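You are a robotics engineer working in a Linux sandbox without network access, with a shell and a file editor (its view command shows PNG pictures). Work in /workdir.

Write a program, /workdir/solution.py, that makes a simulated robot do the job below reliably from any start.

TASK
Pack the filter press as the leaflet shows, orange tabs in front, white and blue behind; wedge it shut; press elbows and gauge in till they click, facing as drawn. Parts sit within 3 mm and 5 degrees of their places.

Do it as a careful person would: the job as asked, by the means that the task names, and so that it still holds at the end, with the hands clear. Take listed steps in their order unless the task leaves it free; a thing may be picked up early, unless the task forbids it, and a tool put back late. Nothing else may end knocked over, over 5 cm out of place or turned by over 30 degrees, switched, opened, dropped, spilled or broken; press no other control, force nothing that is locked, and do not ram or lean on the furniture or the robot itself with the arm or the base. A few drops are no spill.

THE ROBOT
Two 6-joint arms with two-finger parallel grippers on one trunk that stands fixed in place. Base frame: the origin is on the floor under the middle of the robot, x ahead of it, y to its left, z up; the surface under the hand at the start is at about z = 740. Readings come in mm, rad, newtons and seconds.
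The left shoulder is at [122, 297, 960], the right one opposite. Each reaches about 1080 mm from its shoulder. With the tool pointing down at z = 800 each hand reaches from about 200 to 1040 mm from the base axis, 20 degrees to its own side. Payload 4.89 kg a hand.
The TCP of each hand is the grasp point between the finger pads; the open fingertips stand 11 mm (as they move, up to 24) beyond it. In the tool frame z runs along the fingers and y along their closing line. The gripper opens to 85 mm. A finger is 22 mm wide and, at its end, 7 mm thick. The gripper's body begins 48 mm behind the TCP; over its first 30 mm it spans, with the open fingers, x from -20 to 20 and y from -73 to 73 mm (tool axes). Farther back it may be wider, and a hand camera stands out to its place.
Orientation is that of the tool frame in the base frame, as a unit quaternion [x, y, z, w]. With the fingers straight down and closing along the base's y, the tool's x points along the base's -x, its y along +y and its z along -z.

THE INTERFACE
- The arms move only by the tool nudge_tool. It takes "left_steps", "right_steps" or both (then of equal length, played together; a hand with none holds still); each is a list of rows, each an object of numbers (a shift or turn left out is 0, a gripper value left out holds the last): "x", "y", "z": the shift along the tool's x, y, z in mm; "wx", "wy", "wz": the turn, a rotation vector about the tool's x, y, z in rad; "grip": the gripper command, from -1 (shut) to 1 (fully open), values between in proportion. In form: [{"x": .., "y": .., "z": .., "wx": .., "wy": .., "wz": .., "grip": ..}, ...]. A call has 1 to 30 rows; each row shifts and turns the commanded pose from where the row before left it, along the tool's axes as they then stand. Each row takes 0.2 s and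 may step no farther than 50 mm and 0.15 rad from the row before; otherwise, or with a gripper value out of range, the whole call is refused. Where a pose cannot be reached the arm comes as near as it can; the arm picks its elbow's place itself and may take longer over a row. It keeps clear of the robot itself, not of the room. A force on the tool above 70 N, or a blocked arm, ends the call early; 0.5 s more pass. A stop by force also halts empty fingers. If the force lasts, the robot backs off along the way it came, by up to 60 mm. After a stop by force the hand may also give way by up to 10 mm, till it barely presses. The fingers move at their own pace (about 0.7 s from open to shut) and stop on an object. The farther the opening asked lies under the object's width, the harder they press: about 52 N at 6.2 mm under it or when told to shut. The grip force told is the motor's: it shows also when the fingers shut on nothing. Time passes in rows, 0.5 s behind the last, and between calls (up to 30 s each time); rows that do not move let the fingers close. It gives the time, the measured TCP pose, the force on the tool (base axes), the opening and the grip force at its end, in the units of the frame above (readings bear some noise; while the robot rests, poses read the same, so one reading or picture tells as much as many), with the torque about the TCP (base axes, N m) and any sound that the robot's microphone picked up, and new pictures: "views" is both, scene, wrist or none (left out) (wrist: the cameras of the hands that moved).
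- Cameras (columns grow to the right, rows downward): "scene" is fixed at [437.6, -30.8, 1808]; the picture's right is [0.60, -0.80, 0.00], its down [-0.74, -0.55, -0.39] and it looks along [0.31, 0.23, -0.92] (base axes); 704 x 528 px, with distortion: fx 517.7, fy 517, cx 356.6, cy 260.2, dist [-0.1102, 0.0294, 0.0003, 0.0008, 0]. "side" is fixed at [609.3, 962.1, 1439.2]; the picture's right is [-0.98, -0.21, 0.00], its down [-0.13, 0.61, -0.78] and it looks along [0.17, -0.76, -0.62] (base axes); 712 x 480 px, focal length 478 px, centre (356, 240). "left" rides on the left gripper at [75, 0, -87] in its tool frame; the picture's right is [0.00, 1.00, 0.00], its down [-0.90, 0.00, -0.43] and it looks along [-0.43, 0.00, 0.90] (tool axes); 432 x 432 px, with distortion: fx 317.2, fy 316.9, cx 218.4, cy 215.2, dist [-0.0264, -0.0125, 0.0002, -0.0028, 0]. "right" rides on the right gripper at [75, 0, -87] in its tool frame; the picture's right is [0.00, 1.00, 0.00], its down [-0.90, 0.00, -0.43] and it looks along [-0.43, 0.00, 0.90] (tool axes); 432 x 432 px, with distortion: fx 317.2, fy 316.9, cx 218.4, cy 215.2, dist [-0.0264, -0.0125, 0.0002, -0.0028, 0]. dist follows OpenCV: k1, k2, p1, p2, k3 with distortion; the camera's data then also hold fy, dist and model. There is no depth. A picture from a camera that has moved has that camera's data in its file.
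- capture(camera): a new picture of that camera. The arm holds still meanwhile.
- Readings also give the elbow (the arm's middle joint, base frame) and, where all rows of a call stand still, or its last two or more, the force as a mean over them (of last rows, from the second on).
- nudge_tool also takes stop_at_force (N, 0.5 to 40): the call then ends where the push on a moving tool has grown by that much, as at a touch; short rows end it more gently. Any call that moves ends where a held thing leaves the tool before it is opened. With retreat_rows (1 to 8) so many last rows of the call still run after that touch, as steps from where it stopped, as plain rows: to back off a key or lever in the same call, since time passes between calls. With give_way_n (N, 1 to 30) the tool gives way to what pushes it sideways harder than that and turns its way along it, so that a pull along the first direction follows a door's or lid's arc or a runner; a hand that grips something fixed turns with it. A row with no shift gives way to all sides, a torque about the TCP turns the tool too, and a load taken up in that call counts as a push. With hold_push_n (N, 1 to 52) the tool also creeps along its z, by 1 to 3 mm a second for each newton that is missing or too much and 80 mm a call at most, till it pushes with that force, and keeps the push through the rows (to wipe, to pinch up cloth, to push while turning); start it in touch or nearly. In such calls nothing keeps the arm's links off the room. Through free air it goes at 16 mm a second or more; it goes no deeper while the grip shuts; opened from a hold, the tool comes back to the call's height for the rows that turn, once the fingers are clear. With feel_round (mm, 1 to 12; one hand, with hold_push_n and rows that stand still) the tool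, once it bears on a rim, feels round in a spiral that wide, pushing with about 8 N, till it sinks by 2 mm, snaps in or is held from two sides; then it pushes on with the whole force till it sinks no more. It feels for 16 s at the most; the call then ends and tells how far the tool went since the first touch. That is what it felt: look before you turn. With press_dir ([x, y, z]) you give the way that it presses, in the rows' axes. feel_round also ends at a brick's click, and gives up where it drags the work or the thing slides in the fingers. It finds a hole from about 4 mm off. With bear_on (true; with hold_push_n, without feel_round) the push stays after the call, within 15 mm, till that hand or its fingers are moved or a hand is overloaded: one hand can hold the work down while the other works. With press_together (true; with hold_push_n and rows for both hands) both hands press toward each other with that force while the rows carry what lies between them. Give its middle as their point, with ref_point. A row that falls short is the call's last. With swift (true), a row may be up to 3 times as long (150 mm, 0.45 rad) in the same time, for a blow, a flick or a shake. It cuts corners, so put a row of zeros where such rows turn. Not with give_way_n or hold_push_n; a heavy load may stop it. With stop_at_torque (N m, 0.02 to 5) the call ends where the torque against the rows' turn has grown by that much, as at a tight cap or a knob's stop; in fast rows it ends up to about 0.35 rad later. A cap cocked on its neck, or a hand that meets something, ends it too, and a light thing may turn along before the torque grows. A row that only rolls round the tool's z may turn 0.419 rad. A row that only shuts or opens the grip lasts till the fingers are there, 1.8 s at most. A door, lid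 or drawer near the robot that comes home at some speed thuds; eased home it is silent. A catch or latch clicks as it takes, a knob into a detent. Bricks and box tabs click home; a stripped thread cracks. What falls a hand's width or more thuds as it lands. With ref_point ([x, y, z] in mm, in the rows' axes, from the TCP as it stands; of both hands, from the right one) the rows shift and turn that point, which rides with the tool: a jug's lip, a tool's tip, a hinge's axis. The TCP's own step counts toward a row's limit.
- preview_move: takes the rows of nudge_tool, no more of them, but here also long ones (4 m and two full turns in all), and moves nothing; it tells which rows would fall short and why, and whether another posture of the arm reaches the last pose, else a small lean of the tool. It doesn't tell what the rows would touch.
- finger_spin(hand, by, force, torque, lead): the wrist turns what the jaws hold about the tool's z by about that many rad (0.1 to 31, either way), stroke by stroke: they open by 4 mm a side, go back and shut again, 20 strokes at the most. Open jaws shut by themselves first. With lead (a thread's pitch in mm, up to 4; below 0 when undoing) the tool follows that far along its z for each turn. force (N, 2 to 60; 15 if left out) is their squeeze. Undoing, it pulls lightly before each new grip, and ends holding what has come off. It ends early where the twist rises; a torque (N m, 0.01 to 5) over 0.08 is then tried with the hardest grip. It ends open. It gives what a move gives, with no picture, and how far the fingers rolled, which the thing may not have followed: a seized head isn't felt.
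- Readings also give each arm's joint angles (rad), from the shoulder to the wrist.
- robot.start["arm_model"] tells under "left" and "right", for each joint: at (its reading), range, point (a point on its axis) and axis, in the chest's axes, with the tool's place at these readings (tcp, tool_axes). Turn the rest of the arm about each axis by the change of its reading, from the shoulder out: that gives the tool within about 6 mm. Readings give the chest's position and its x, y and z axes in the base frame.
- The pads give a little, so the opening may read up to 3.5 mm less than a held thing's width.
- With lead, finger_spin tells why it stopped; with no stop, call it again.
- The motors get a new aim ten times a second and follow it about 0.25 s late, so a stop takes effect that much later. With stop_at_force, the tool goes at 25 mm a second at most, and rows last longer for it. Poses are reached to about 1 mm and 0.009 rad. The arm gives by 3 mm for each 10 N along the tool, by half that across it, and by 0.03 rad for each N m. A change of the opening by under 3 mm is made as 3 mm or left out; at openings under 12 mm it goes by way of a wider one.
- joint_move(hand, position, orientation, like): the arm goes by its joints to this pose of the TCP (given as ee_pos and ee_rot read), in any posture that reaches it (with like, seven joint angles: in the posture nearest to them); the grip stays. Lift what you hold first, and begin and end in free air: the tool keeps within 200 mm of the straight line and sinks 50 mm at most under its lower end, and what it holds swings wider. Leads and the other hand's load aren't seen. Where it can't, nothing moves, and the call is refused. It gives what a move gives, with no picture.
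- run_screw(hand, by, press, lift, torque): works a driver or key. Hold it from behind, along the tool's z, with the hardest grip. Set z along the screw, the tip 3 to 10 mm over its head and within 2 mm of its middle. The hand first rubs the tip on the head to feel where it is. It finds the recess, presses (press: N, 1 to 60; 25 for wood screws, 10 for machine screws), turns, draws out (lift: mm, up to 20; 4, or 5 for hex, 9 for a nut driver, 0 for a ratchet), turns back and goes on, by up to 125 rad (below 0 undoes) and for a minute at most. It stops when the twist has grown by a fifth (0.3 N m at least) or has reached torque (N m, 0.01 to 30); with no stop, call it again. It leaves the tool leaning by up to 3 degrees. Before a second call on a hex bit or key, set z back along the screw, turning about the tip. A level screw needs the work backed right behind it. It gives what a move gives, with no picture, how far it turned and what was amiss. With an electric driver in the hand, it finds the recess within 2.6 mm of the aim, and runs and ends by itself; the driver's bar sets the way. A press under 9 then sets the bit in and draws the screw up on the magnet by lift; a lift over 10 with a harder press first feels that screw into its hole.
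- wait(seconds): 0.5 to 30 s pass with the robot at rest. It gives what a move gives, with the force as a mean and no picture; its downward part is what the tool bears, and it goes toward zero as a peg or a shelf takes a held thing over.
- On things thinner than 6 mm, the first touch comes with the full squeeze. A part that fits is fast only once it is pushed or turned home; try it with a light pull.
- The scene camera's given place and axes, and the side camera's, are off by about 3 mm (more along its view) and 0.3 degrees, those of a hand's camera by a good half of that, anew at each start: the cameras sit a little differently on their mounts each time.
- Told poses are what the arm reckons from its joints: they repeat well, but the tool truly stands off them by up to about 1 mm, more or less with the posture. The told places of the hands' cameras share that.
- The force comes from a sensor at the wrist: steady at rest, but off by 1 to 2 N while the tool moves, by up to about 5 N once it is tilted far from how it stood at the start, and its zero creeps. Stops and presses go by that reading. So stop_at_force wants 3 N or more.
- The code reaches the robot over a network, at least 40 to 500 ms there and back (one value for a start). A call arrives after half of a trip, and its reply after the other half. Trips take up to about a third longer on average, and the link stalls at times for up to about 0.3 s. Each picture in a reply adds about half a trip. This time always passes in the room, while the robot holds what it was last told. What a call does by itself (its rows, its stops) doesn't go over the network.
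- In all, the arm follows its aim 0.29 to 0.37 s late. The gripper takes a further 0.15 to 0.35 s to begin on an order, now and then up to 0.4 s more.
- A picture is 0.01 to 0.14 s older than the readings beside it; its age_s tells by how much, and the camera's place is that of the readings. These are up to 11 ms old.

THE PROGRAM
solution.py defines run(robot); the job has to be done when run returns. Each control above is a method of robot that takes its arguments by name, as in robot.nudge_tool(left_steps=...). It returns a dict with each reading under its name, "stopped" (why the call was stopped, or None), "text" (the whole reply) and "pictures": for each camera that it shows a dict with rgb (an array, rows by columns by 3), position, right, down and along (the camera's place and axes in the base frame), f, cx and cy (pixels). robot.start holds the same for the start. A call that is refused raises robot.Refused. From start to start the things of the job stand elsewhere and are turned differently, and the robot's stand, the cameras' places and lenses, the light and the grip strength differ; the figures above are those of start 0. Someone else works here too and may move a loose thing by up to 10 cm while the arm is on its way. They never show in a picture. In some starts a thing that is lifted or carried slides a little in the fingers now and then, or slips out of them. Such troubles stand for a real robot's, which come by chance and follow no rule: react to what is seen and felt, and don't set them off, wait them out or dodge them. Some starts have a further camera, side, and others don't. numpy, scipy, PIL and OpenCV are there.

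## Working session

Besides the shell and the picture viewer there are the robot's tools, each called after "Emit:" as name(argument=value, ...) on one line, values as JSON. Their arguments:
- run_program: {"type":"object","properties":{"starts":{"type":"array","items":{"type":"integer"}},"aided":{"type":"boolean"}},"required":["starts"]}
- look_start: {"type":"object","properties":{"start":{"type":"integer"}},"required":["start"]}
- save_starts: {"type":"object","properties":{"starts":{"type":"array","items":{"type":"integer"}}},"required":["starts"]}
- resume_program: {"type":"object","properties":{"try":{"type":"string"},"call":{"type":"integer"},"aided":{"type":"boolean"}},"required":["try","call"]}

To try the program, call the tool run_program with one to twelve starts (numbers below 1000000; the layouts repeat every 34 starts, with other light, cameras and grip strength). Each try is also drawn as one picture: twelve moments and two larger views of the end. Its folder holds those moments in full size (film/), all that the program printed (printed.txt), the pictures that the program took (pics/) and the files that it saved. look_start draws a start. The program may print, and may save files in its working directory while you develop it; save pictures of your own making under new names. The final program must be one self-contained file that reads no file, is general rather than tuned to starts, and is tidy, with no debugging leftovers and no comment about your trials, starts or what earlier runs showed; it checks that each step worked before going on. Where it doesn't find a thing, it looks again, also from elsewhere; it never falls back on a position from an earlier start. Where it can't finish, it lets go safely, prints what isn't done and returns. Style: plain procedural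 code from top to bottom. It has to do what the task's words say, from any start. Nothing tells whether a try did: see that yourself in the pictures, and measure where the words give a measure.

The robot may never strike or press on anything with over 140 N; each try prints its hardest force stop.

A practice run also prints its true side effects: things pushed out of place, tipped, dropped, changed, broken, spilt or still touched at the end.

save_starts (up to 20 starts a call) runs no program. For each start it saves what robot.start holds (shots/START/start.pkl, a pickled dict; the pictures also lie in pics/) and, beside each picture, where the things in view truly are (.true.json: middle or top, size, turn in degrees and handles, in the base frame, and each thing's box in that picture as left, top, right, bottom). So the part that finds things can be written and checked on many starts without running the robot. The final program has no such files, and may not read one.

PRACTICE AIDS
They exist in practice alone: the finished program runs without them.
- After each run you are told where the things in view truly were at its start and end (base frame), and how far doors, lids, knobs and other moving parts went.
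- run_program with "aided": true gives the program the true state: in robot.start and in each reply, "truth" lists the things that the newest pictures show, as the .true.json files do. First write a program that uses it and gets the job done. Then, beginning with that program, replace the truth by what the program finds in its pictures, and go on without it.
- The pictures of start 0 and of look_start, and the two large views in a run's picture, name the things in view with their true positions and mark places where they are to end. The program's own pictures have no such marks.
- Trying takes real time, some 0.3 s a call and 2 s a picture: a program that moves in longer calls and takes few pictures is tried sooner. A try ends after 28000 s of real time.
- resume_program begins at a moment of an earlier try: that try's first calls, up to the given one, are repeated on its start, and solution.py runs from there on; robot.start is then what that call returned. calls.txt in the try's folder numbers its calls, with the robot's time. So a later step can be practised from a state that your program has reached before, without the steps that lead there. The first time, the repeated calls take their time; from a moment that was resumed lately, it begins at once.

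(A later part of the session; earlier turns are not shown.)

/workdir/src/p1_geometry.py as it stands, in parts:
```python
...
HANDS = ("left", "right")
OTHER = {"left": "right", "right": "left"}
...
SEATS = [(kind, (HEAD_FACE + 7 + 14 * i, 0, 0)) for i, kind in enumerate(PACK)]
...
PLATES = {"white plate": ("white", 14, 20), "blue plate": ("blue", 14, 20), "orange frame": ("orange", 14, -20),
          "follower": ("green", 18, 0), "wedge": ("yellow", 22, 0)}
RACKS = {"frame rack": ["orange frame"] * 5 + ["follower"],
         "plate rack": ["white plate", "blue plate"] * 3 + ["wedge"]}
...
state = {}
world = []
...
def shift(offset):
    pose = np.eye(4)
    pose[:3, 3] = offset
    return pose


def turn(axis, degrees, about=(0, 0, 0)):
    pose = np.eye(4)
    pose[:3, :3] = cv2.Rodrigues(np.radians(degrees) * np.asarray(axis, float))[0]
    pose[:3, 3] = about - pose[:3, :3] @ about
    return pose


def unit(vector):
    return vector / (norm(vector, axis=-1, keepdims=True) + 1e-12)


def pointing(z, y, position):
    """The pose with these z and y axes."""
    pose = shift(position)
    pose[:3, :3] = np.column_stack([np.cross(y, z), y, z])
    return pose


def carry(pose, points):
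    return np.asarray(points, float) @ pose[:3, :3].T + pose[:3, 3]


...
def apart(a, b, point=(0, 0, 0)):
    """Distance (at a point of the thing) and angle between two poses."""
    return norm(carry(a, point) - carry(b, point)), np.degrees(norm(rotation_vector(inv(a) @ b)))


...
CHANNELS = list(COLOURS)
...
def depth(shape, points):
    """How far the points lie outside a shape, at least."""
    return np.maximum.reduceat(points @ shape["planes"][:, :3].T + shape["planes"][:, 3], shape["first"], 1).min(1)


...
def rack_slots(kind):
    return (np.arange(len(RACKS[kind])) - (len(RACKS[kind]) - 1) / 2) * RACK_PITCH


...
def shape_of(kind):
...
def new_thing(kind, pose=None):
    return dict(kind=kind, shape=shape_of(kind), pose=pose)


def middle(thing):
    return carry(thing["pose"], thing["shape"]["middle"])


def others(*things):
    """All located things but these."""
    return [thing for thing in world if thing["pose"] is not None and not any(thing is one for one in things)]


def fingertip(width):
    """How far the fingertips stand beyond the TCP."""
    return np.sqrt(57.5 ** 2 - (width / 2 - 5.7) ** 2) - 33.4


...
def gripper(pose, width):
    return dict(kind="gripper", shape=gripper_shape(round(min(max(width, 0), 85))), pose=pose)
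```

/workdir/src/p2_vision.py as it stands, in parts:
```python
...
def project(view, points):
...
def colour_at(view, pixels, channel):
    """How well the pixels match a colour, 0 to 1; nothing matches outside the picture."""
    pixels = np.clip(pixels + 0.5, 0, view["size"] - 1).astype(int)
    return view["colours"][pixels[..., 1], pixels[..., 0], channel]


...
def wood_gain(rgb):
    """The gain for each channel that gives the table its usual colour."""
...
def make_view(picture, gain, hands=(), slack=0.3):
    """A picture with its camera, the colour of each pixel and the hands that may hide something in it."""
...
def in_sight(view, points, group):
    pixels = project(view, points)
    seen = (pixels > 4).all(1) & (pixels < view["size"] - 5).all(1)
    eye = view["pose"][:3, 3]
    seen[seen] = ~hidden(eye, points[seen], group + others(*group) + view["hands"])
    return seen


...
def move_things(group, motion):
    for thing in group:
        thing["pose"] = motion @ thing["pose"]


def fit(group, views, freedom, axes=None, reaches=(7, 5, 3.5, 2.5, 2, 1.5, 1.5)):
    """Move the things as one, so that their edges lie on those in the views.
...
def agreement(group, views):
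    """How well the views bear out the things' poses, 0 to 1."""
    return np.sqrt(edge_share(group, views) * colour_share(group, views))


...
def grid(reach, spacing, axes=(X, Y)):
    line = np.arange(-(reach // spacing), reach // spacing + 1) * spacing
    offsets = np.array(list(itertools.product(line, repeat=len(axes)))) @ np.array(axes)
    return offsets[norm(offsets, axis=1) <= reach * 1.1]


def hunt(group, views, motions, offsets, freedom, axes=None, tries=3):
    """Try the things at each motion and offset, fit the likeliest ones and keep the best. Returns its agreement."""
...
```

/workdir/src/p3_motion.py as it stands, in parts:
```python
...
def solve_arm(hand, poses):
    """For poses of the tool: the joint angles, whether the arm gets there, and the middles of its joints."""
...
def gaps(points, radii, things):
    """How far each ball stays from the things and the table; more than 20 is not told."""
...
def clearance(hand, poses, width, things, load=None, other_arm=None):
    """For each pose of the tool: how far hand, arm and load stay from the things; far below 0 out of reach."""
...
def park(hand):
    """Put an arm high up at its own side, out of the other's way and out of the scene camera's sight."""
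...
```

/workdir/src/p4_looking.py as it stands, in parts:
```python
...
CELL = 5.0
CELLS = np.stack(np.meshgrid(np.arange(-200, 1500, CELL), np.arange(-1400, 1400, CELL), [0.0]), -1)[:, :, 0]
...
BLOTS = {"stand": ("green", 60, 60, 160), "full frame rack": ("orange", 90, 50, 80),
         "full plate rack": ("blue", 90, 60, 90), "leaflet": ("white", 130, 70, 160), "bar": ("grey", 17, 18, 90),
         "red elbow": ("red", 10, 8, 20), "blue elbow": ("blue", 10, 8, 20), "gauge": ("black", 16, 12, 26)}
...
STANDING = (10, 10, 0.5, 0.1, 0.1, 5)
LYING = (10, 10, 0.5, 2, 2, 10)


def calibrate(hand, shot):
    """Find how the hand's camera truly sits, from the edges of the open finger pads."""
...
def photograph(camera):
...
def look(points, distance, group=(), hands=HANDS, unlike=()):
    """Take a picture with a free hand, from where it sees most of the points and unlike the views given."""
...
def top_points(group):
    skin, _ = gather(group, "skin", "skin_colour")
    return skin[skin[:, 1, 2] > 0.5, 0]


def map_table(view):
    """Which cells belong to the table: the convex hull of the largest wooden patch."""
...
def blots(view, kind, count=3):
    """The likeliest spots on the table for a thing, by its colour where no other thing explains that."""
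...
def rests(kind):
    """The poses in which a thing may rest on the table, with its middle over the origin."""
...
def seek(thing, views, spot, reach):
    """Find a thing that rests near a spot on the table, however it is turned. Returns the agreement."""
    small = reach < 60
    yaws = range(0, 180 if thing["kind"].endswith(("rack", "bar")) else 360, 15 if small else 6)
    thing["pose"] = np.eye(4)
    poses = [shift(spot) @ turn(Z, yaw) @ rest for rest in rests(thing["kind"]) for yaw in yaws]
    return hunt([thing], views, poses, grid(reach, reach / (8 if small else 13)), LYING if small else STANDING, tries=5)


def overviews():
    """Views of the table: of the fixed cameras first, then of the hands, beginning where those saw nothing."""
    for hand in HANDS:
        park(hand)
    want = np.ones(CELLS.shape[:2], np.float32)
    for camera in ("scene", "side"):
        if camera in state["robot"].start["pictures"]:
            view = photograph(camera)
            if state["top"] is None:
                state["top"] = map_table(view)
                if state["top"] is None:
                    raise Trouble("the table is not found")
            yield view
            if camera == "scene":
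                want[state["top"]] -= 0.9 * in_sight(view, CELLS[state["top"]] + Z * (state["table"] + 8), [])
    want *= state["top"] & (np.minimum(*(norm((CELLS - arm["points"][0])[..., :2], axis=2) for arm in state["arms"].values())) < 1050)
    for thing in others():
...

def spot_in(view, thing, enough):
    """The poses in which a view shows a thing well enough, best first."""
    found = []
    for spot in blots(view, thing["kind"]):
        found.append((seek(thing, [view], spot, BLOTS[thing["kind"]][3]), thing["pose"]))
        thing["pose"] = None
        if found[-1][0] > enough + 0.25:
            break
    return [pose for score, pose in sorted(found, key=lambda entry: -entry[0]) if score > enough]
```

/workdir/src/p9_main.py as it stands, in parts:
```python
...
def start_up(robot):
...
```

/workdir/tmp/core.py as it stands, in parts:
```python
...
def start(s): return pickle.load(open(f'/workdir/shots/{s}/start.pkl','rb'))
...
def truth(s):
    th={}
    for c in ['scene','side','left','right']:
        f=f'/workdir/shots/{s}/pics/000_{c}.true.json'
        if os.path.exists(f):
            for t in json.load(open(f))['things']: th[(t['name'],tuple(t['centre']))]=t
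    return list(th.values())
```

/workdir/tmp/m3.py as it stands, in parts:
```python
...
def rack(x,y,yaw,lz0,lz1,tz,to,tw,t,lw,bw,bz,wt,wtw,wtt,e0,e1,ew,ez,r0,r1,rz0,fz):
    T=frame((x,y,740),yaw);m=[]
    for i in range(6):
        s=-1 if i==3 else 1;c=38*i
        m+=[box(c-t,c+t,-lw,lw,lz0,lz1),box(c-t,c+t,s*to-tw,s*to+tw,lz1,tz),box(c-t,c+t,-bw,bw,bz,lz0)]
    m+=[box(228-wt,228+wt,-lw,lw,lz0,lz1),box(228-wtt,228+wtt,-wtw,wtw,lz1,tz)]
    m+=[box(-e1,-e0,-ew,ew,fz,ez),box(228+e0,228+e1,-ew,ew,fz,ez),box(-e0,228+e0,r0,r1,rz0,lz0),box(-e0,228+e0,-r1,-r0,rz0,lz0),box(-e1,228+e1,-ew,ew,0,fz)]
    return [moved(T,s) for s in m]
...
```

View /workdir/tmp/a.png

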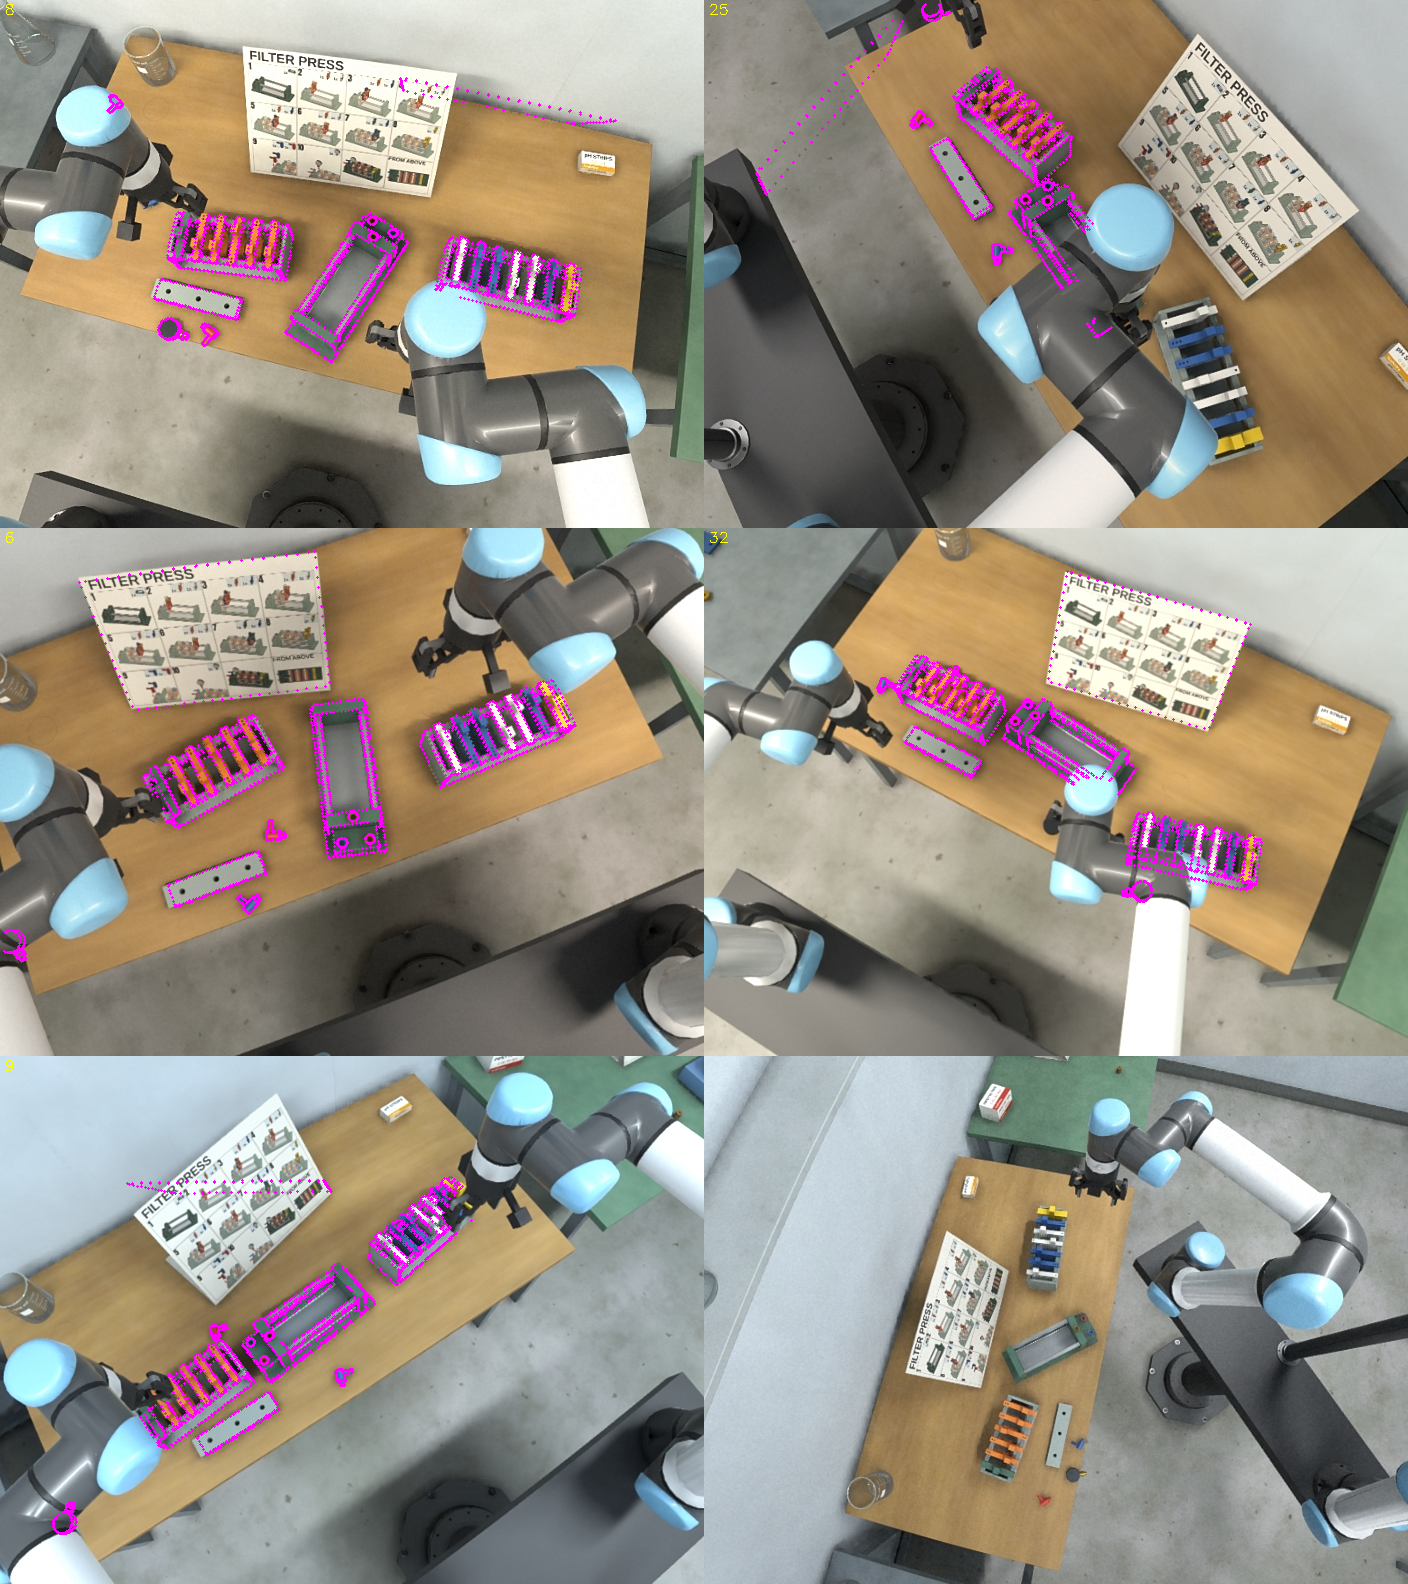

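```bash
cd /workdir; python3 - <<'E'
s=open('src/p4_looking.py').read()
s=s.replace('''    return hunt([thing], views, poses, grid(reach, reach''','''    if thing["kind"] == "leaflet":
        poses = [pose for pose in poses if pose[:2, 1] @ unit(spot[:2]) > 0.5]
    return hunt([thing], views, poses, grid(reach, reach''')
s=s.replace('''    for hand in HANDS:
        park(hand)
    want = np.ones''','''    want = np.ones''')
s=s.replace('''            view = photograph(camera)
            if state["top"] is None:''','''            for hand in HANDS:
                park(hand)
            view = photograph(camera)
            if state["top"] is None:''')
s=s.replace('LYING = (10, 10, 0.5, 2, 2, 10)\n','LYING = (10, 10, 0.5, 2, 2, 10)\nHANGING = (5, 3, 1, 1, 3, 3)\nROUGH, SURE = 0.36, 0.55\n')
s=s.replace('def spot_in(view, thing, enough):','def spot_in(view, thing):').replace('> enough + 0.25','> SURE + 0.15').replace('if score > enough]','if score > ROUGH]')
s+='''def with_riders(thing):
    """A stand or rack and all that sits in it."""
    return [thing] + [rider for rider in others(thing) if rider.get("on") is thing]


def track(group, views, freedom, reach, axes=None, swings=(0,)):
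    """Correct the pose of things that are about where they are thought to be. Returns the agreement."""
    poses = [thing["pose"] for thing in group]
    axes = shift(middle(group[0])) if axes is None else axes
    fit(group, views, freedom, axes)
    score, fitted = agreement(group, views), [thing["pose"] for thing in group]
    if score < 0.8:
        for thing, pose in zip(group, poses):
            thing["pose"] = pose
        motions = [axes @ turn(Z, swing) @ inv(axes) for swing in swings]
        wide = hunt(group, views, motions, grid(reach, reach / 5, axes[:3, :2].T), freedom, axes, tries=2)
        if wide > score + 0.04:
            return wide
        for thing, pose in zip(group, fitted):
            thing["pose"] = pose
    return score


def hanging_axes(plate):
    return plate["pose"] @ shift((0, 0, 90))


def track_plate(plate, views):
    """Correct the pose of a hanging plate and see which side its tab is on."""
    results, before = [], plate["pose"]
    for yaw in (0, 180) if PLATES[plate["kind"]][2] else (0,):
        plate["pose"] = before @ turn(Z, yaw)
        results.append((track([plate], views, HANGING, 10, hanging_axes(plate)) - yaw / 9000, plate["pose"]))
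    score, plate["pose"] = max(results, key=lambda entry: entry[0])
    return score


def unpack_rack(rack, views):
    """Tell the plates of a full rack apart. Returns whether they are all there."""
    kind = rack["kind"][5:]
    poses = [rack["pose"] @ shift((x, 0, 0)) for x in rack_slots(kind)]
    lug = [(x, y, 95) for x in (-3, 0, 3) for y in range(-48, 49, 4)]
    match = [{name: sum(colour_at(view, project(view, carry(pose, lug)), CHANNELS.index(PLATES[name][0])).mean()
                        for view in views) for name in RACKS[kind]} for pose in poses]
    order = max(set(itertools.permutations(RACKS[kind])), key=lambda names: sum(map(dict.get, match, names)))
    plates = [dict(new_thing(name, pose), on=rack) for name, pose in zip(order, poses)]
    rack.update(kind=kind, shape=shape_of(kind))
    world.extend(plates)
    for plate in plates * 2:
        track_plate(plate, views)
    usual = sum(plate["pose"][:3, 0] for plate in plates if PLATES[plate["kind"]][2])
    for plate in plates:
        if not PLATES[plate["kind"]][2] and plate["pose"][:3, 0] @ usual < 0:
            plate["pose"] = plate["pose"] @ turn(Z, 180)


def inspect(thing):
    """Look at a roughly found thing from close by and correct its pose. Returns whether it is truly there."""
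    group, kind = with_riders(thing), thing["kind"]
    size = norm(thing["shape"]["high"] - thing["shape"]["low"])
    if kind == "leaflet":
        return True
    views = [look(top_points(group), 175 + 0.38 * size, group)]
    if size < 170:
        score = seek(thing, views, middle(thing) * (1, 1, 0) + Z * state["table"], 24)
    else:
        swings = (0, -4, 4) + (180,) * (kind == "stand")
        score = hunt(group, views, [turn(Z, swing, middle(thing)) for swing in swings], grid(20, 4), STANDING, tries=2)
    if score < SURE - 0.1:
        return False
    if kind != "bar":
        views.append(look(top_points(group), 175 + 0.38 * size, group, unlike=views))
        fit(group, views, LYING if size < 170 else (10, 10, 4, 0.1, 0.1, 5))
    if agreement(group, views) < SURE:
        return False
    if kind == "stand":
        state["table"] = thing["pose"][2, 3]
    if kind.startswith("full"):
        unpack_rack(thing, views)
    thing["doubt"] = 0
    return True


def find(things, first_views=()):
    """Look for things all over the table, until they are all found or no view is left."""
    for view in itertools.chain(first_views, overviews()):
        guesses = []
        for thing in things:
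            if thing["pose"] is None:
                guesses.append((thing, spot_in(view, thing)))
                thing.update(pose=next(iter(guesses[-1][1]), None), doubt=15, on=None)
        for thing, poses in guesses:
            for thing["pose"] in poses:
                try:
                    if inspect(thing):
                        break
                except NoWay as trouble:
                    print(f"no close look at the {thing['kind']}: {trouble}")
            else:
                thing["pose"] = None
        if all(thing["pose"] is not None for thing in things):
            return


def refresh(view):
    """Check the stand, the racks and the bar in a close view. Returns whether they are where they were."""
    for thing in others():
        if thing["kind"] in ("stand", "bar", *RACKS):
            group = with_riders(thing)
            if in_sight(view, top_points(group), group).mean() > 0.15:
                poses = [member["pose"] for member in group]
                if track(group, [view], (3, 3, 0.3, 0.05, 0.05, 1), 10, swings=(0, -3, 3)) < SURE - 0.1:
                    for member, pose in zip(group, poses):
                        member["pose"] = pose
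                    thing["moved"] = True
    return not any(thing.get("moved") for thing in world)


'''
s=s.replace('''    """Tell the plates of a full rack apart. Returns whether they are all there."""''','''    """Tell the plates of a full rack apart, and how they hang."""''')
open('src/p4_looking.py','w').write(s)
E
cat > src/p5_planning.py <<'E'
# ---------------------------------------------------------------- planning

BACK = shift((0, 0, -65))


def grip_sites(kind):
    """Where a part can be taken: point, closing line, way in, width, tilts, depths, side steps, cost, fit to seat it."""
    tilts = range(-45, 46, 15)
    if kind in PLATES:
        return [((0, PLATES[kind][2], 107), Y, -Z, 18, range(-90, 91, 10), (8, 5, 2), (0, 4, 8), 0, True),
                *(((0, 0, 55), Y, side * X, 70, tilts, (5, 2), (0,), 0.5, False) for side in (1, -1))]
    rolled = [turn(Z, roll + side)[:3, :3] for roll in (0, 8.5, -8.5, 20, -20) for side in (0, 180)]
    sites = [((0, 0, 3), roll @ X, roll @ Y, 17, tilts, (6.5, 4.5, 3), (0, 3, 6), 0, False) for roll in rolled]
    if kind == "gauge":
        rims = [turn(Y, swing)[:3, :3] @ roll for swing in (0, 30, -30, 55, -55) for roll in rolled[:2]]
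        return sites + [((0, 0, 35), Y, -Z, 16.4, tilts, (6, 0), (0,), 0, True),
                        *(((0, 0, 35), rim @ X, rim @ Y, 43.4, tilts, (6, 3), (0, 5), 1, False) for rim in rims)]
    return sites + [((0, 0, 20), Y, -Z, 16.8, tilts, (8, 6, 4), (0,), 0, True),
                    *(((0, 0, 9), Z, roll @ Y, 35.3, tilts, (6, 3), (0, 5), 1, False) for roll in rolled[:6])]


@functools.cache
def grasps_of(kind):
    """All ways to hold a part: the tool's pose in the part's frame, with width, opening and cost."""
    shape, grasps = shape_of(kind), []
    for point, closing, inward, width, tilts, depths, asides, cost, seats in grip_sites(kind):
        fingers = gripper(None, width + 4)["shape"]["hull"]
        fingers = fingers[fingers[:, 2] > -65]
        for tilt, deep, aside in itertools.product(tilts, depths, {side * step for step in asides for side in (1, -1)}):
            pose = pointing(inward, closing, point) @ turn(Y, tilt) @ shift((aside, 0, deep - fingertip(width)))
            if depth(shape, carry(pose, fingers)).min() > 0.8:
                price = cost + 0.25 * (depths[0] - deep) + 0.07 * abs(aside)
                grasps += [dict(pose=pose @ turn(Z, flip), width=width, opening=min(85, width + spare), seats=seats,
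                                cost=price + (13 - spare) * 0.15) for flip in (0, 180) for spare in (13, 7)]
    return grasps


def rise_of(kind, pose):
    """How far a part is lifted from this pose, and from how high it is let down to it."""
    return 110 if kind in PLATES and abs(pose[2, 2]) > 0.5 else 45


def reachable(hand, kind, pose, grasps):
    """Those grasps that a hand reaches with the part in this pose, each with its cost there."""
    tools = pose @ np.array([grasp["pose"] for grasp in grasps])
    lean = np.degrees(np.arccos(np.clip(-tools[:, 2, 2], -1, 1)))
    tips = np.array([[(x, y * (grasp["width"] / 2 + 7), fingertip(grasp["width"]), 1) for x in (-8, 8) for y in (-1, 1)]
                     for grasp in grasps])
    keep = np.flatnonzero((lean < 62) & ((tips * tools[:, None, 2]).sum(2).min(1) > state["table"] + 1))
    if len(keep) == 0:
        return []
    tools = tools[keep]
    joints, reached, _ = zip(*(solve_arm(hand, poses) for poses in (tools, tools @ BACK, shift(Z * rise_of(kind, pose)) @ tools)))
    stretch = np.clip(0.7 - np.min(joints, axis=0)[:, 2], 0, 1) + np.clip(abs(joints[0][:, 5]) - 2.6, 0, 1)
    costs = (lean[keep] / 28) ** 2 + 2 * stretch + 0.08 * abs(joints[0][:, 5])
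    return [(grasps[i]["cost"] + cost, grasps[i]) for i, cost, fine in zip(keep, costs, np.all(reached, axis=0)) if fine]


def has_room(hand, part, pose, grasp, slack=1.0):
    """Whether the hand can come, close, lift, lower, open and leave with the part in this pose."""
    tool, things = pose @ grasp["pose"], others(part)
    lifted = [shift(Z * share * rise_of(part["kind"], pose)) @ tool for share in (0, 0.3, 1)]
    backed = [tool @ shift(BACK[:3, 3] * share) for share in (0, 0.25, 0.6, 1)]
    return (clearance(hand, backed, grasp["opening"], things).min() > slack
            and clearance(hand, lifted, grasp["width"], things).min() > slack)


def seating_grasps(hand, part, goal):
    """The best few grasps with which a hand can seat a part."""
    options = reachable(hand, part["kind"], goal, [grasp for grasp in grasps_of(part["kind"]) if grasp["seats"]])
    options = (option for option in sorted(options, key=lambda option: option[0]) if has_room(hand, part, goal, option[1]))
    return list(itertools.islice(options, 24))


def can_seat(hand, part, goal, grasp, slack=1.0):
    return grasp["seats"] and bool(reachable(hand, part["kind"], goal, [grasp])) and has_room(hand, part, goal, grasp, slack)


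def hands_fit(giver, taker, slack=1.5):
    """Whether one hand can take a part from the other with these grasps, and the other can leave."""
    if not -0.7 < giver["pose"][:3, 2] @ taker["pose"][:3, 2] < 0.7:
        return False
    for still, moving in ((giver, taker), (taker, giver)):
        hull = gripper(None, moving["opening"])["shape"]["hull"]
        for share in (0, 0.3, 0.65):
            points = carry(inv(still["pose"]) @ moving["pose"] @ shift(BACK[:3, 3] * share), hull)
            if (depth(gripper(None, still["width"])["shape"], points) - np.clip(-0.08 * hull[:, 2], 0, 8)).min() < slack:
                return False
    return True


def free_spots(part):
    """Spots of bare table, best first: far from things and edges, near both arms."""
    bare = state["top"].copy()
    for thing in others(part):
        local = carry(inv(thing["pose"]), CELLS + Z * middle(thing)[2])
        bare &= ((local < thing["shape"]["low"]) | (local > thing["shape"]["high"])).any(2)
    room = cv2.distanceTransform(bare.astype(np.uint8), cv2.DIST_L2, 5) * CELL
    far = np.maximum(*(norm((CELLS - arm["points"][0])[..., :2], axis=2) for arm in state["arms"].values()))
    merit = np.where(room > 35, np.minimum(room, 100) - 0.3 * np.maximum(far - 720, 0), -np.inf)
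    spots = []
    while len(spots) < 14 and np.isfinite(merit.max()):
        spots.append(CELLS.reshape(-1, 3)[merit.argmax()] + Z * state["table"])
        merit[norm((CELLS - spots[-1])[..., :2], axis=2) < 70] = -np.inf
    return spots


def meeting_pose(hand, part, giver, taker):
    """A pose of the part, best over bare table, in which this hand can give it to the other; or None."""
    ours, theirs = giver["pose"][:3, 2], taker["pose"][:3, 2]
    upright = inv(pointing(-unit(ours + theirs), unit(ours - theirs), part["shape"]["middle"]))
    across = unit((state["arms"][OTHER[hand]]["points"][0] - state["arms"][hand]["points"][0]) * (1, 1, 0))
    spots = free_spots(part) + [middle(state["stand"]) * (1, 1, 0) + Z * state["table"]]
    options = [(index * 6 + abs(yaw) + abs(lean) + height / 3,
                shift(spot + Z * height) @ turn(Z, yaw) @ pointing(Z, across, (0, 0, 0)) @ turn(Y, lean) @ upright)
               for index, spot in enumerate(spots) for height in (150, 200, 260)
               for yaw in (0, 20, -20, 40, -40) for lean in (0, 20, -20, 40, -40)]
    poses = np.array([pose for _, pose in sorted(options, key=lambda option: option[0])])
    for who, grasp in ((hand, giver), (OTHER[hand], taker)):
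        for back in (np.eye(4), BACK):
            if len(poses):
                joints, reached, _ = solve_arm(who, poses @ grasp["pose"] @ back)
                poses = poses[reached & (joints[:, 2] > 0.55) & (abs(joints[:, 5]) < 2.75)]
    things, load = others(part), carry(inv(giver["pose"]), part["shape"]["hull"])
    for pose in poses[:150]:
        ours, theirs = pose @ giver["pose"], pose @ taker["pose"]
        if (clearance(hand, [ours, ours @ BACK], 40, things, load, theirs).min() > 15
                and clearance(OTHER[hand], [theirs, theirs @ BACK], 40, things, None, ours).min() > 15):
            return pose
    return None


def taking_grasp(giver, options, slack=1.5):
    """The best of the seating grasps that goes with the giver's, with its cost; or None."""
    return next((option for option in options if hands_fit(giver, option[1], slack)), None)


def picks(parts):
    """All ways to pick up one of the parts, best first."""
    options = [(cost, hand, part, grasp) for part in parts for hand in HANDS
               for cost, grasp in reachable(hand, part["kind"], part["pose"], grasps_of(part["kind"]))]
    return sorted(options, key=lambda option: option[0])


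def pick_to_seat(parts, goal):
    """Hand, part and grasp of the best pick that leads to the seat, at once or through the other hand; or None."""
    options, plans = picks(parts), []
    for cost, hand, part, grasp in options:
        if plans and cost > min(plans, key=lambda plan: plan[0])[0] - 0.1:
            break
        if grasp["seats"]:
            there = reachable(hand, part["kind"], goal, [grasp])
            if there and has_room(hand, part, part["pose"], grasp) and has_room(hand, part, goal, grasp):
                plans.append((cost + there[0][0] - grasp["cost"], hand, part, grasp))
    if not plans:
        seating = {hand: seating_grasps(OTHER[hand], parts[0], goal) for hand in HANDS}
        for cost, hand, part, grasp in options:
            if not seating[hand] or plans and cost + seating[hand][0][0] > min(plans, key=lambda plan: plan[0])[0]:
                continue
            taker = has_room(hand, part, part["pose"], grasp) and taking_grasp(grasp, seating[hand], 2.5)
            if taker and (not plans or cost + taker[0] < plans[-1][0]) and meeting_pose(hand, part, grasp, taker[1]) is not None:
                plans.append((cost + taker[0], hand, part, grasp))
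    return min(plans, key=lambda plan: plan[0])[1:] if plans else None


def any_pick(parts):
    return next((option[1:] for option in picks(parts) if has_room(option[1], option[2], option[2]["pose"], option[3])), None)


def resting_places(hand, part, grasp):
    """Poses on bare table in which the hand can put the part down, best first."""
    for spot in free_spots(part):
        poses = [shift(spot) @ turn(Z, yaw) @ rest for rest in rests(part["kind"]) for yaw in range(0, 360, 30)]
        options = [(there[0][0], pose) for pose in poses
                   for there in [reachable(hand, part["kind"], shift(Z * 2) @ pose, [grasp])] if there]
        for _, pose in sorted(options, key=lambda option: option[0])[:4]:
            hull = carry(pose, part["shape"]["hull"]) + Z * 12
            if gaps(hull, np.zeros(len(hull)), others(part)).min() > 8 and has_room(hand, part, shift(Z * 2) @ pose, grasp, 0.5):
                yield pose


E
cat > tmp/t6.py <<'E'
exec(open('/workdir/tmp/core.py').read())
class R: pass
def setup(s):
    r=R();r.start=st=start(s);start_up(r);p=st['pictures']['scene'];g=wood_gain(p['rgb'])
    v=make_view(p,g,[gripper(state['tool'][h],85) for h in HANDS],2);state['top']=map_table(v);th=truth(s)
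    f=f'/workdir/tmp/w{s}.pkl'
    if not os.path.exists(f):
        out={}
        S=[x for x in th if 'stand' in x['name']][0];world.append(new_thing('stand',shift((*S['centre'][:2],740))@turn(Z,S['yaw'])))
        for kind in RACKS:
            m=[x for x in th if any(k in x['name'] for k in(('orange','follower') if 'frame' in kind else('plate','wedge')))]
            c=np.array([x['centre'][:2] for x in m]);d=c[np.argmax(c[:,1])]-c[np.argmin(c[:,1])];a=np.degrees(np.arctan2(d[1],d[0]))
            world.append(new_thing(kind,shift((*c.mean(0),740))@turn(Z,a)))
            for x in m:
                k=[k for k in PLATES if k.split()[0] in x['name']][0];world.append(new_thing(k,shift((*x['centre'][:2],740))@turn(Z,x['yaw'])))
        fit(world[:],[v],(10,10,3,.3,.3,.3));d=shift((*S['centre'][:2],740))@turn(Z,S['yaw'])@inv(world[0]['pose']);move_things(world,d);v['pose']=d@v['pose']
        vs=[v]
        for c in('side','left','right'):
            if c in st['pictures']:
                q=st['pictures'][c];g=wood_gain(q['rgb']);vs.append(make_view(q,np.ones(3) if g is None else g,v['hands'],2))
        for kind in('leaflet','bar','red elbow','blue elbow','gauge'):
            t=new_thing(kind);m=[x for x in th if 'elbow' in x['name'] and kind[:3] in x['name']]
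            if m:
                t['pose']=shift((*m[0]['centre'][:2],740))@turn(Z,m[0]['yaw'])@rests(kind)[0];world.append(t);continue
            res=[]
            for w in vs:
                for sp in blots(w,kind):
                    sc=seek(t,[w],sp,BLOTS[kind][3]);res.append((sc+.1*(w is v),t['pose']));t['pose']=None
                if res and max(e[0] for e in res)>.78: break
            if res:
                sc,t['pose']=max(res,key=lambda e:e[0])
                if sc>.65: world.append(t)
                else: print('weak',kind,round(sc,2))
        pickle.dump([(t['kind'],t['pose']) for t in world],open(f,'wb'))
    world[:]=[new_thing(k,p) for k,p in pickle.load(open(f,'rb'))];state['stand']=world[0]
    for t in world:
        if t['kind']=='leaflet': t['doubt']=15
def lean(T): return round(np.degrees(np.arccos(min(1,-T[2,2]))))
if __name__=='__main__':
  for s in map(int,sys.argv[1:]):
    setup(s);out='';t0=time.time();done=[]
    for kind,seat in SEATS:
        goal=state['stand']['pose']@shift(seat);parts=[t for t in world if t['kind']==kind and not any(t is d for d in done)]
        if not parts: out+=f' {kind}:absent';continue
        plan=pick_to_seat(parts,goal)
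        if plan:
            h,part,g=plan;o=f'{h[0]}{lean(part["pose"]@g["pose"])}'
            if not can_seat(h,part,goal,g):
                tk=taking_grasp(g,seating_grasps(OTHER[h],part,goal),2.5);H=meeting_pose(h,part,g,tk[1]);o+=f'w{g["width"]:.0f}c{g["cost"]:.1f}>{lean(goal@tk[1]["pose"])}c{tk[1]["cost"]:.1f}'
        else:
            part=parts[0];pk=any_pick(parts);o='!'+str([len(seating_grasps(h,part,goal)) for h in HANDS])
            if pk:
                o+=f'{pk[0][0]}{lean(part["pose"]@pk[2]["pose"])}w{pk[2]["width"]:.0f}'
                for i,pose in enumerate(itertools.islice(resting_places(pk[0],part,pk[2]),30)):
                    part['pose']=pose
                    if pick_to_seat([part],goal): o+=f'ok{i}';break
                else: o+='FAIL'
            else: o+='NOPICK'
        part['pose']=goal;done.append(part);out+=' '+('| ' if kind=='red elbow' else '')+o
    print(s,out,f'{time.time()-t0:.0f}s',flush=True)
E
export OMP_NUM_THREADS=1 OPENBLAS_NUM_THREADS=1; (timeout 550 python3 tmp/t6.py $(seq 0 16) > tmp/o1.txt 2>&1 &  timeout 550 python3 tmp/t6.py $(seq 17 33) > tmp/o2.txt 2>&1; wait); cat tmp/o1.txt tmp/o2.txt
```

```text
0  r0 l0 r0 l0 r10 l0 r10 l0 l30 l0 l30 l0 r10 | l0w17c0.4>0c0.0 l0w17c0.4>0c0.0 l8w17c0.5>0c0.0 8s
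1  r0 l0 r0 l0 r0 l0 r0 l0 r0 l10 r0 l10 r0 | l0w17c0.4>0c0.0 l15w17c0.7>0c0.0 r0w17c0.0>0c0.0 6s
2  r10 l0 r10 l0 r10 l0 r10 l0 r0 l0 r0 l0 r0 | l0w17c0.4>15c0.0 l0w17c0.4>30c0.0 r0w17c0.0>0c0.0 7s
3  r0 l0 r0 l0 r0 l0 r0 l0 r0 l0 r0 l0 r0 | l0w17c0.4>0c0.0 l15w17c0.7>0c0.0 l0w17c0.0>0c0.0 6s
4  r0 l0 r0 l0 r0 l0 r0 l0 r0 l0 r0 l10 r0 | l0w17c0.4>0c0.0 l0w17c0.4>0c0.0 r0w17c0.0>0c0.0 6s
5  r0 l0 r0 l0 r0 l0 r0 l0 r0 l0 r0 l0 r0 | l0w17c0.4>0c0.0 l0w17c0.4>0c0.0 l0w17c0.0>0c0.0 6s
6  l0 l0 l0 l0 r0 l0 l0 l0 r0 l0 r0 l0 r0 | r0w17c0.4>0c0.0 r0w17c0.4>0c0.0 l0w17c0.0>0c0.0 6s
7  l10 l0 l20 l0 l20 l0 r20 l0 r20 l0 r10 l0 r10 | l0w17c0.4>30c0.0 r17w17c1.8>0c1.0 r0w17c0.0>0c0.0 9s
8  r0 l0 r0 l0 r0 l0 r0 l0 r0 l0 r0 l0 r0 | r0w17c0.4>0c0.0 l0w17c0.4>0c0.0 l0w17c0.0>0c0.0 7s
9  l20 l0 r10 l0 r10 l0 r10 l0 r10 l0 r0 l0 r0 | l0w17c0.4>15c0.0 r0w17c0.4>0c0.0 l1w17c0.0>15c0.0 9s
10  r10 l0 r10 l0 r0 l0 r0 l0 r0 l0 r0 l10 r0 | l0w17c0.4>15c0.0 r19w17c1.3>0c1.0 l0w17c0.0>15c0.0 7s
11  r10 r20 r0 l20 r0 l10 r0 l10 r0 l10 r0 l10 r0 | l0w17c0.4>15c0.0 l0w17c0.4>15c0.0 l15w17c0.2>15c0.0 9s
12  r0 l0 r0 l0 r0 l0 r0 l0 r0 l0 r0 l0 r0 | l0w17c0.4>0c0.0 l0w17c0.4>0c0.0 l0w43c1.0>15c0.0 7s
13  r0 l0 r0 l0 r0 l0 r0 l0 r0 l0 r0 l0 r0 | ![24, 24]l30w17ok0 l0w17c0.4>0c0.0 l0w17c0.0>0c0.0 11s
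14  r0 l10 r0 l10 r0 l10 r0 l10 r0 l20 r0 l20 r10 | l0w17c0.4>0c0.0 l0w17c0.4>0c0.0 l0w17c0.0>0c0.0 9s
15  l30 l10 r30 l10 r30 l10 r20 l10 r20 l20 r10 ![0, 24]l0w18FAIL r0 | r0w17c0.4>0c0.0 r0w17c0.4>0c0.0 r0w17c0.0>0c0.0 23s
16  r0 l0 r0 l0 r0 l0 r0 l0 r0 l0 r0 l0 r10 | l0w17c0.4>0c0.0 l0w17c0.4>0c0.0 l0w17c0.0>0c0.0 7s
17  r0 r0 r0 r0 r0 r0 r0 r0 r0 r0 r0 r10 r0 | l15w17c0.7>0c0.0 l0w17c0.4>0c0.0 l0w17c0.0>0c0.0 7s
18  l0 l0 r10 l0 r0 l0 r0 l0 r0 l0 r0 l0 r0 | l0w17c0.4>30c0.0 l0w17c0.4>15c0.0 ![24, 20]l45w43ok0 7s
19  l10 l0 r10 l0 r10 l0 r10 l0 r0 l0 r0 l0 r0 | l9w17c0.9>15c0.0 l0w17c0.4>30c0.0 r15w17c0.2>0c0.0 7s
20  r0 l0 r0 l0 r0 l0 r0 l0 r0 l0 r0 l0 r0 | l0w17c0.4>0c0.0 l0w17c0.4>0c0.0 l0w17c0.0>0c0.0 6s
21  r0 l0 r0 l0 r0 l0 r0 l0 r0 l0 r0 l0 r0 | r15w17c0.7>0c0.0 r0w17c0.4>0c0.0 l0w43c1.4>0c0.0 6s
22  r20 l0 r10 l0 r10 l0 r10 l0 r0 l0 r0 l0 r0 | l0w17c0.4>15c0.0 r0w17c0.4>0c0.0 r0w17c0.0>0c0.0 8s
23  r10 l0 r10 l0 r10 l0 r10 l0 r0 l0 r0 l0 r0 | l0w17c0.4>15c0.0 r0w17c0.4>0c0.0 r0w17c0.0>0c0.0 7s
24  r0 l0 r0 l0 r0 l0 r0 l0 r0 l0 r0 l0 r0 | l0w17c0.4>0c0.0 r0w17c0.4>0c0.0 l0w17c0.0>0c0.0 6s
25  r0 l0 r0 l0 r0 l0 r0 l0 r0 l0 r0 l0 r0 | l0w17c0.4>0c0.0 r0w17c0.4>0c0.0 l0w17c0.0>0c0.0 6s
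26  r0 l0 r0 l0 r0 l0 r0 l0 r0 l10 r0 l0 r0 | l0w17c0.0>0c1.0 l0w17c0.0>0c1.0 r0w17c0.0>0c0.0 5s
weak gauge 0.6
27  r20 l10 r10 l0 r10 l0 r10 l0 r0 l0 r0 l0 r0 | l0w17c0.4>30c0.0 l0w17c0.4>30c0.0 gauge:absent 6s
28  r0 l0 r0 l0 r0 l0 r0 l0 r0 l0 r0 l0 r0 | l0w17c0.4>0c0.0 l0w17c0.4>15c0.0 l0w17c0.0>0c0.0 6s
29  r0 l0 r0 l0 r0 l0 r0 l0 r0 l0 r0 l0 r0 | l0w17c0.4>0c0.0 l0w17c0.4>0c0.0 l0w17c0.0>0c0.0 7s
30  l30 l0 r30 l0 r30 l0 r20 l0 r20 l0 r10 l0 r10 | r9w17c0.9>0c0.0 ![24, 0]l0w17ok0 r0w17c0.0>0c0.0 16s
31  l10 l0 r10 l0 r10 l0 r10 l0 r0 l0 r0 l0 r0 | r30w17c0.9>0c0.0 l0w17c0.4>30c0.0 r0w17c0.0>0c0.0 7s
32  l10 l0 r10 l0 r10 l0 r10 l0 r0 l0 r0 l0 r0 | l0w17c0.4>15c0.0 l12w17c1.3>30c0.0 ![24, 24]NOPICK 7s
33  r10 l0 r10 l0 r10 l0 r0 l0 r0 l0 r0 l0 r0 | l0w17c0.4>15c0.0 l0w17c0.4>15c0.0 r0w17c0.0>0c0.0 8s
```

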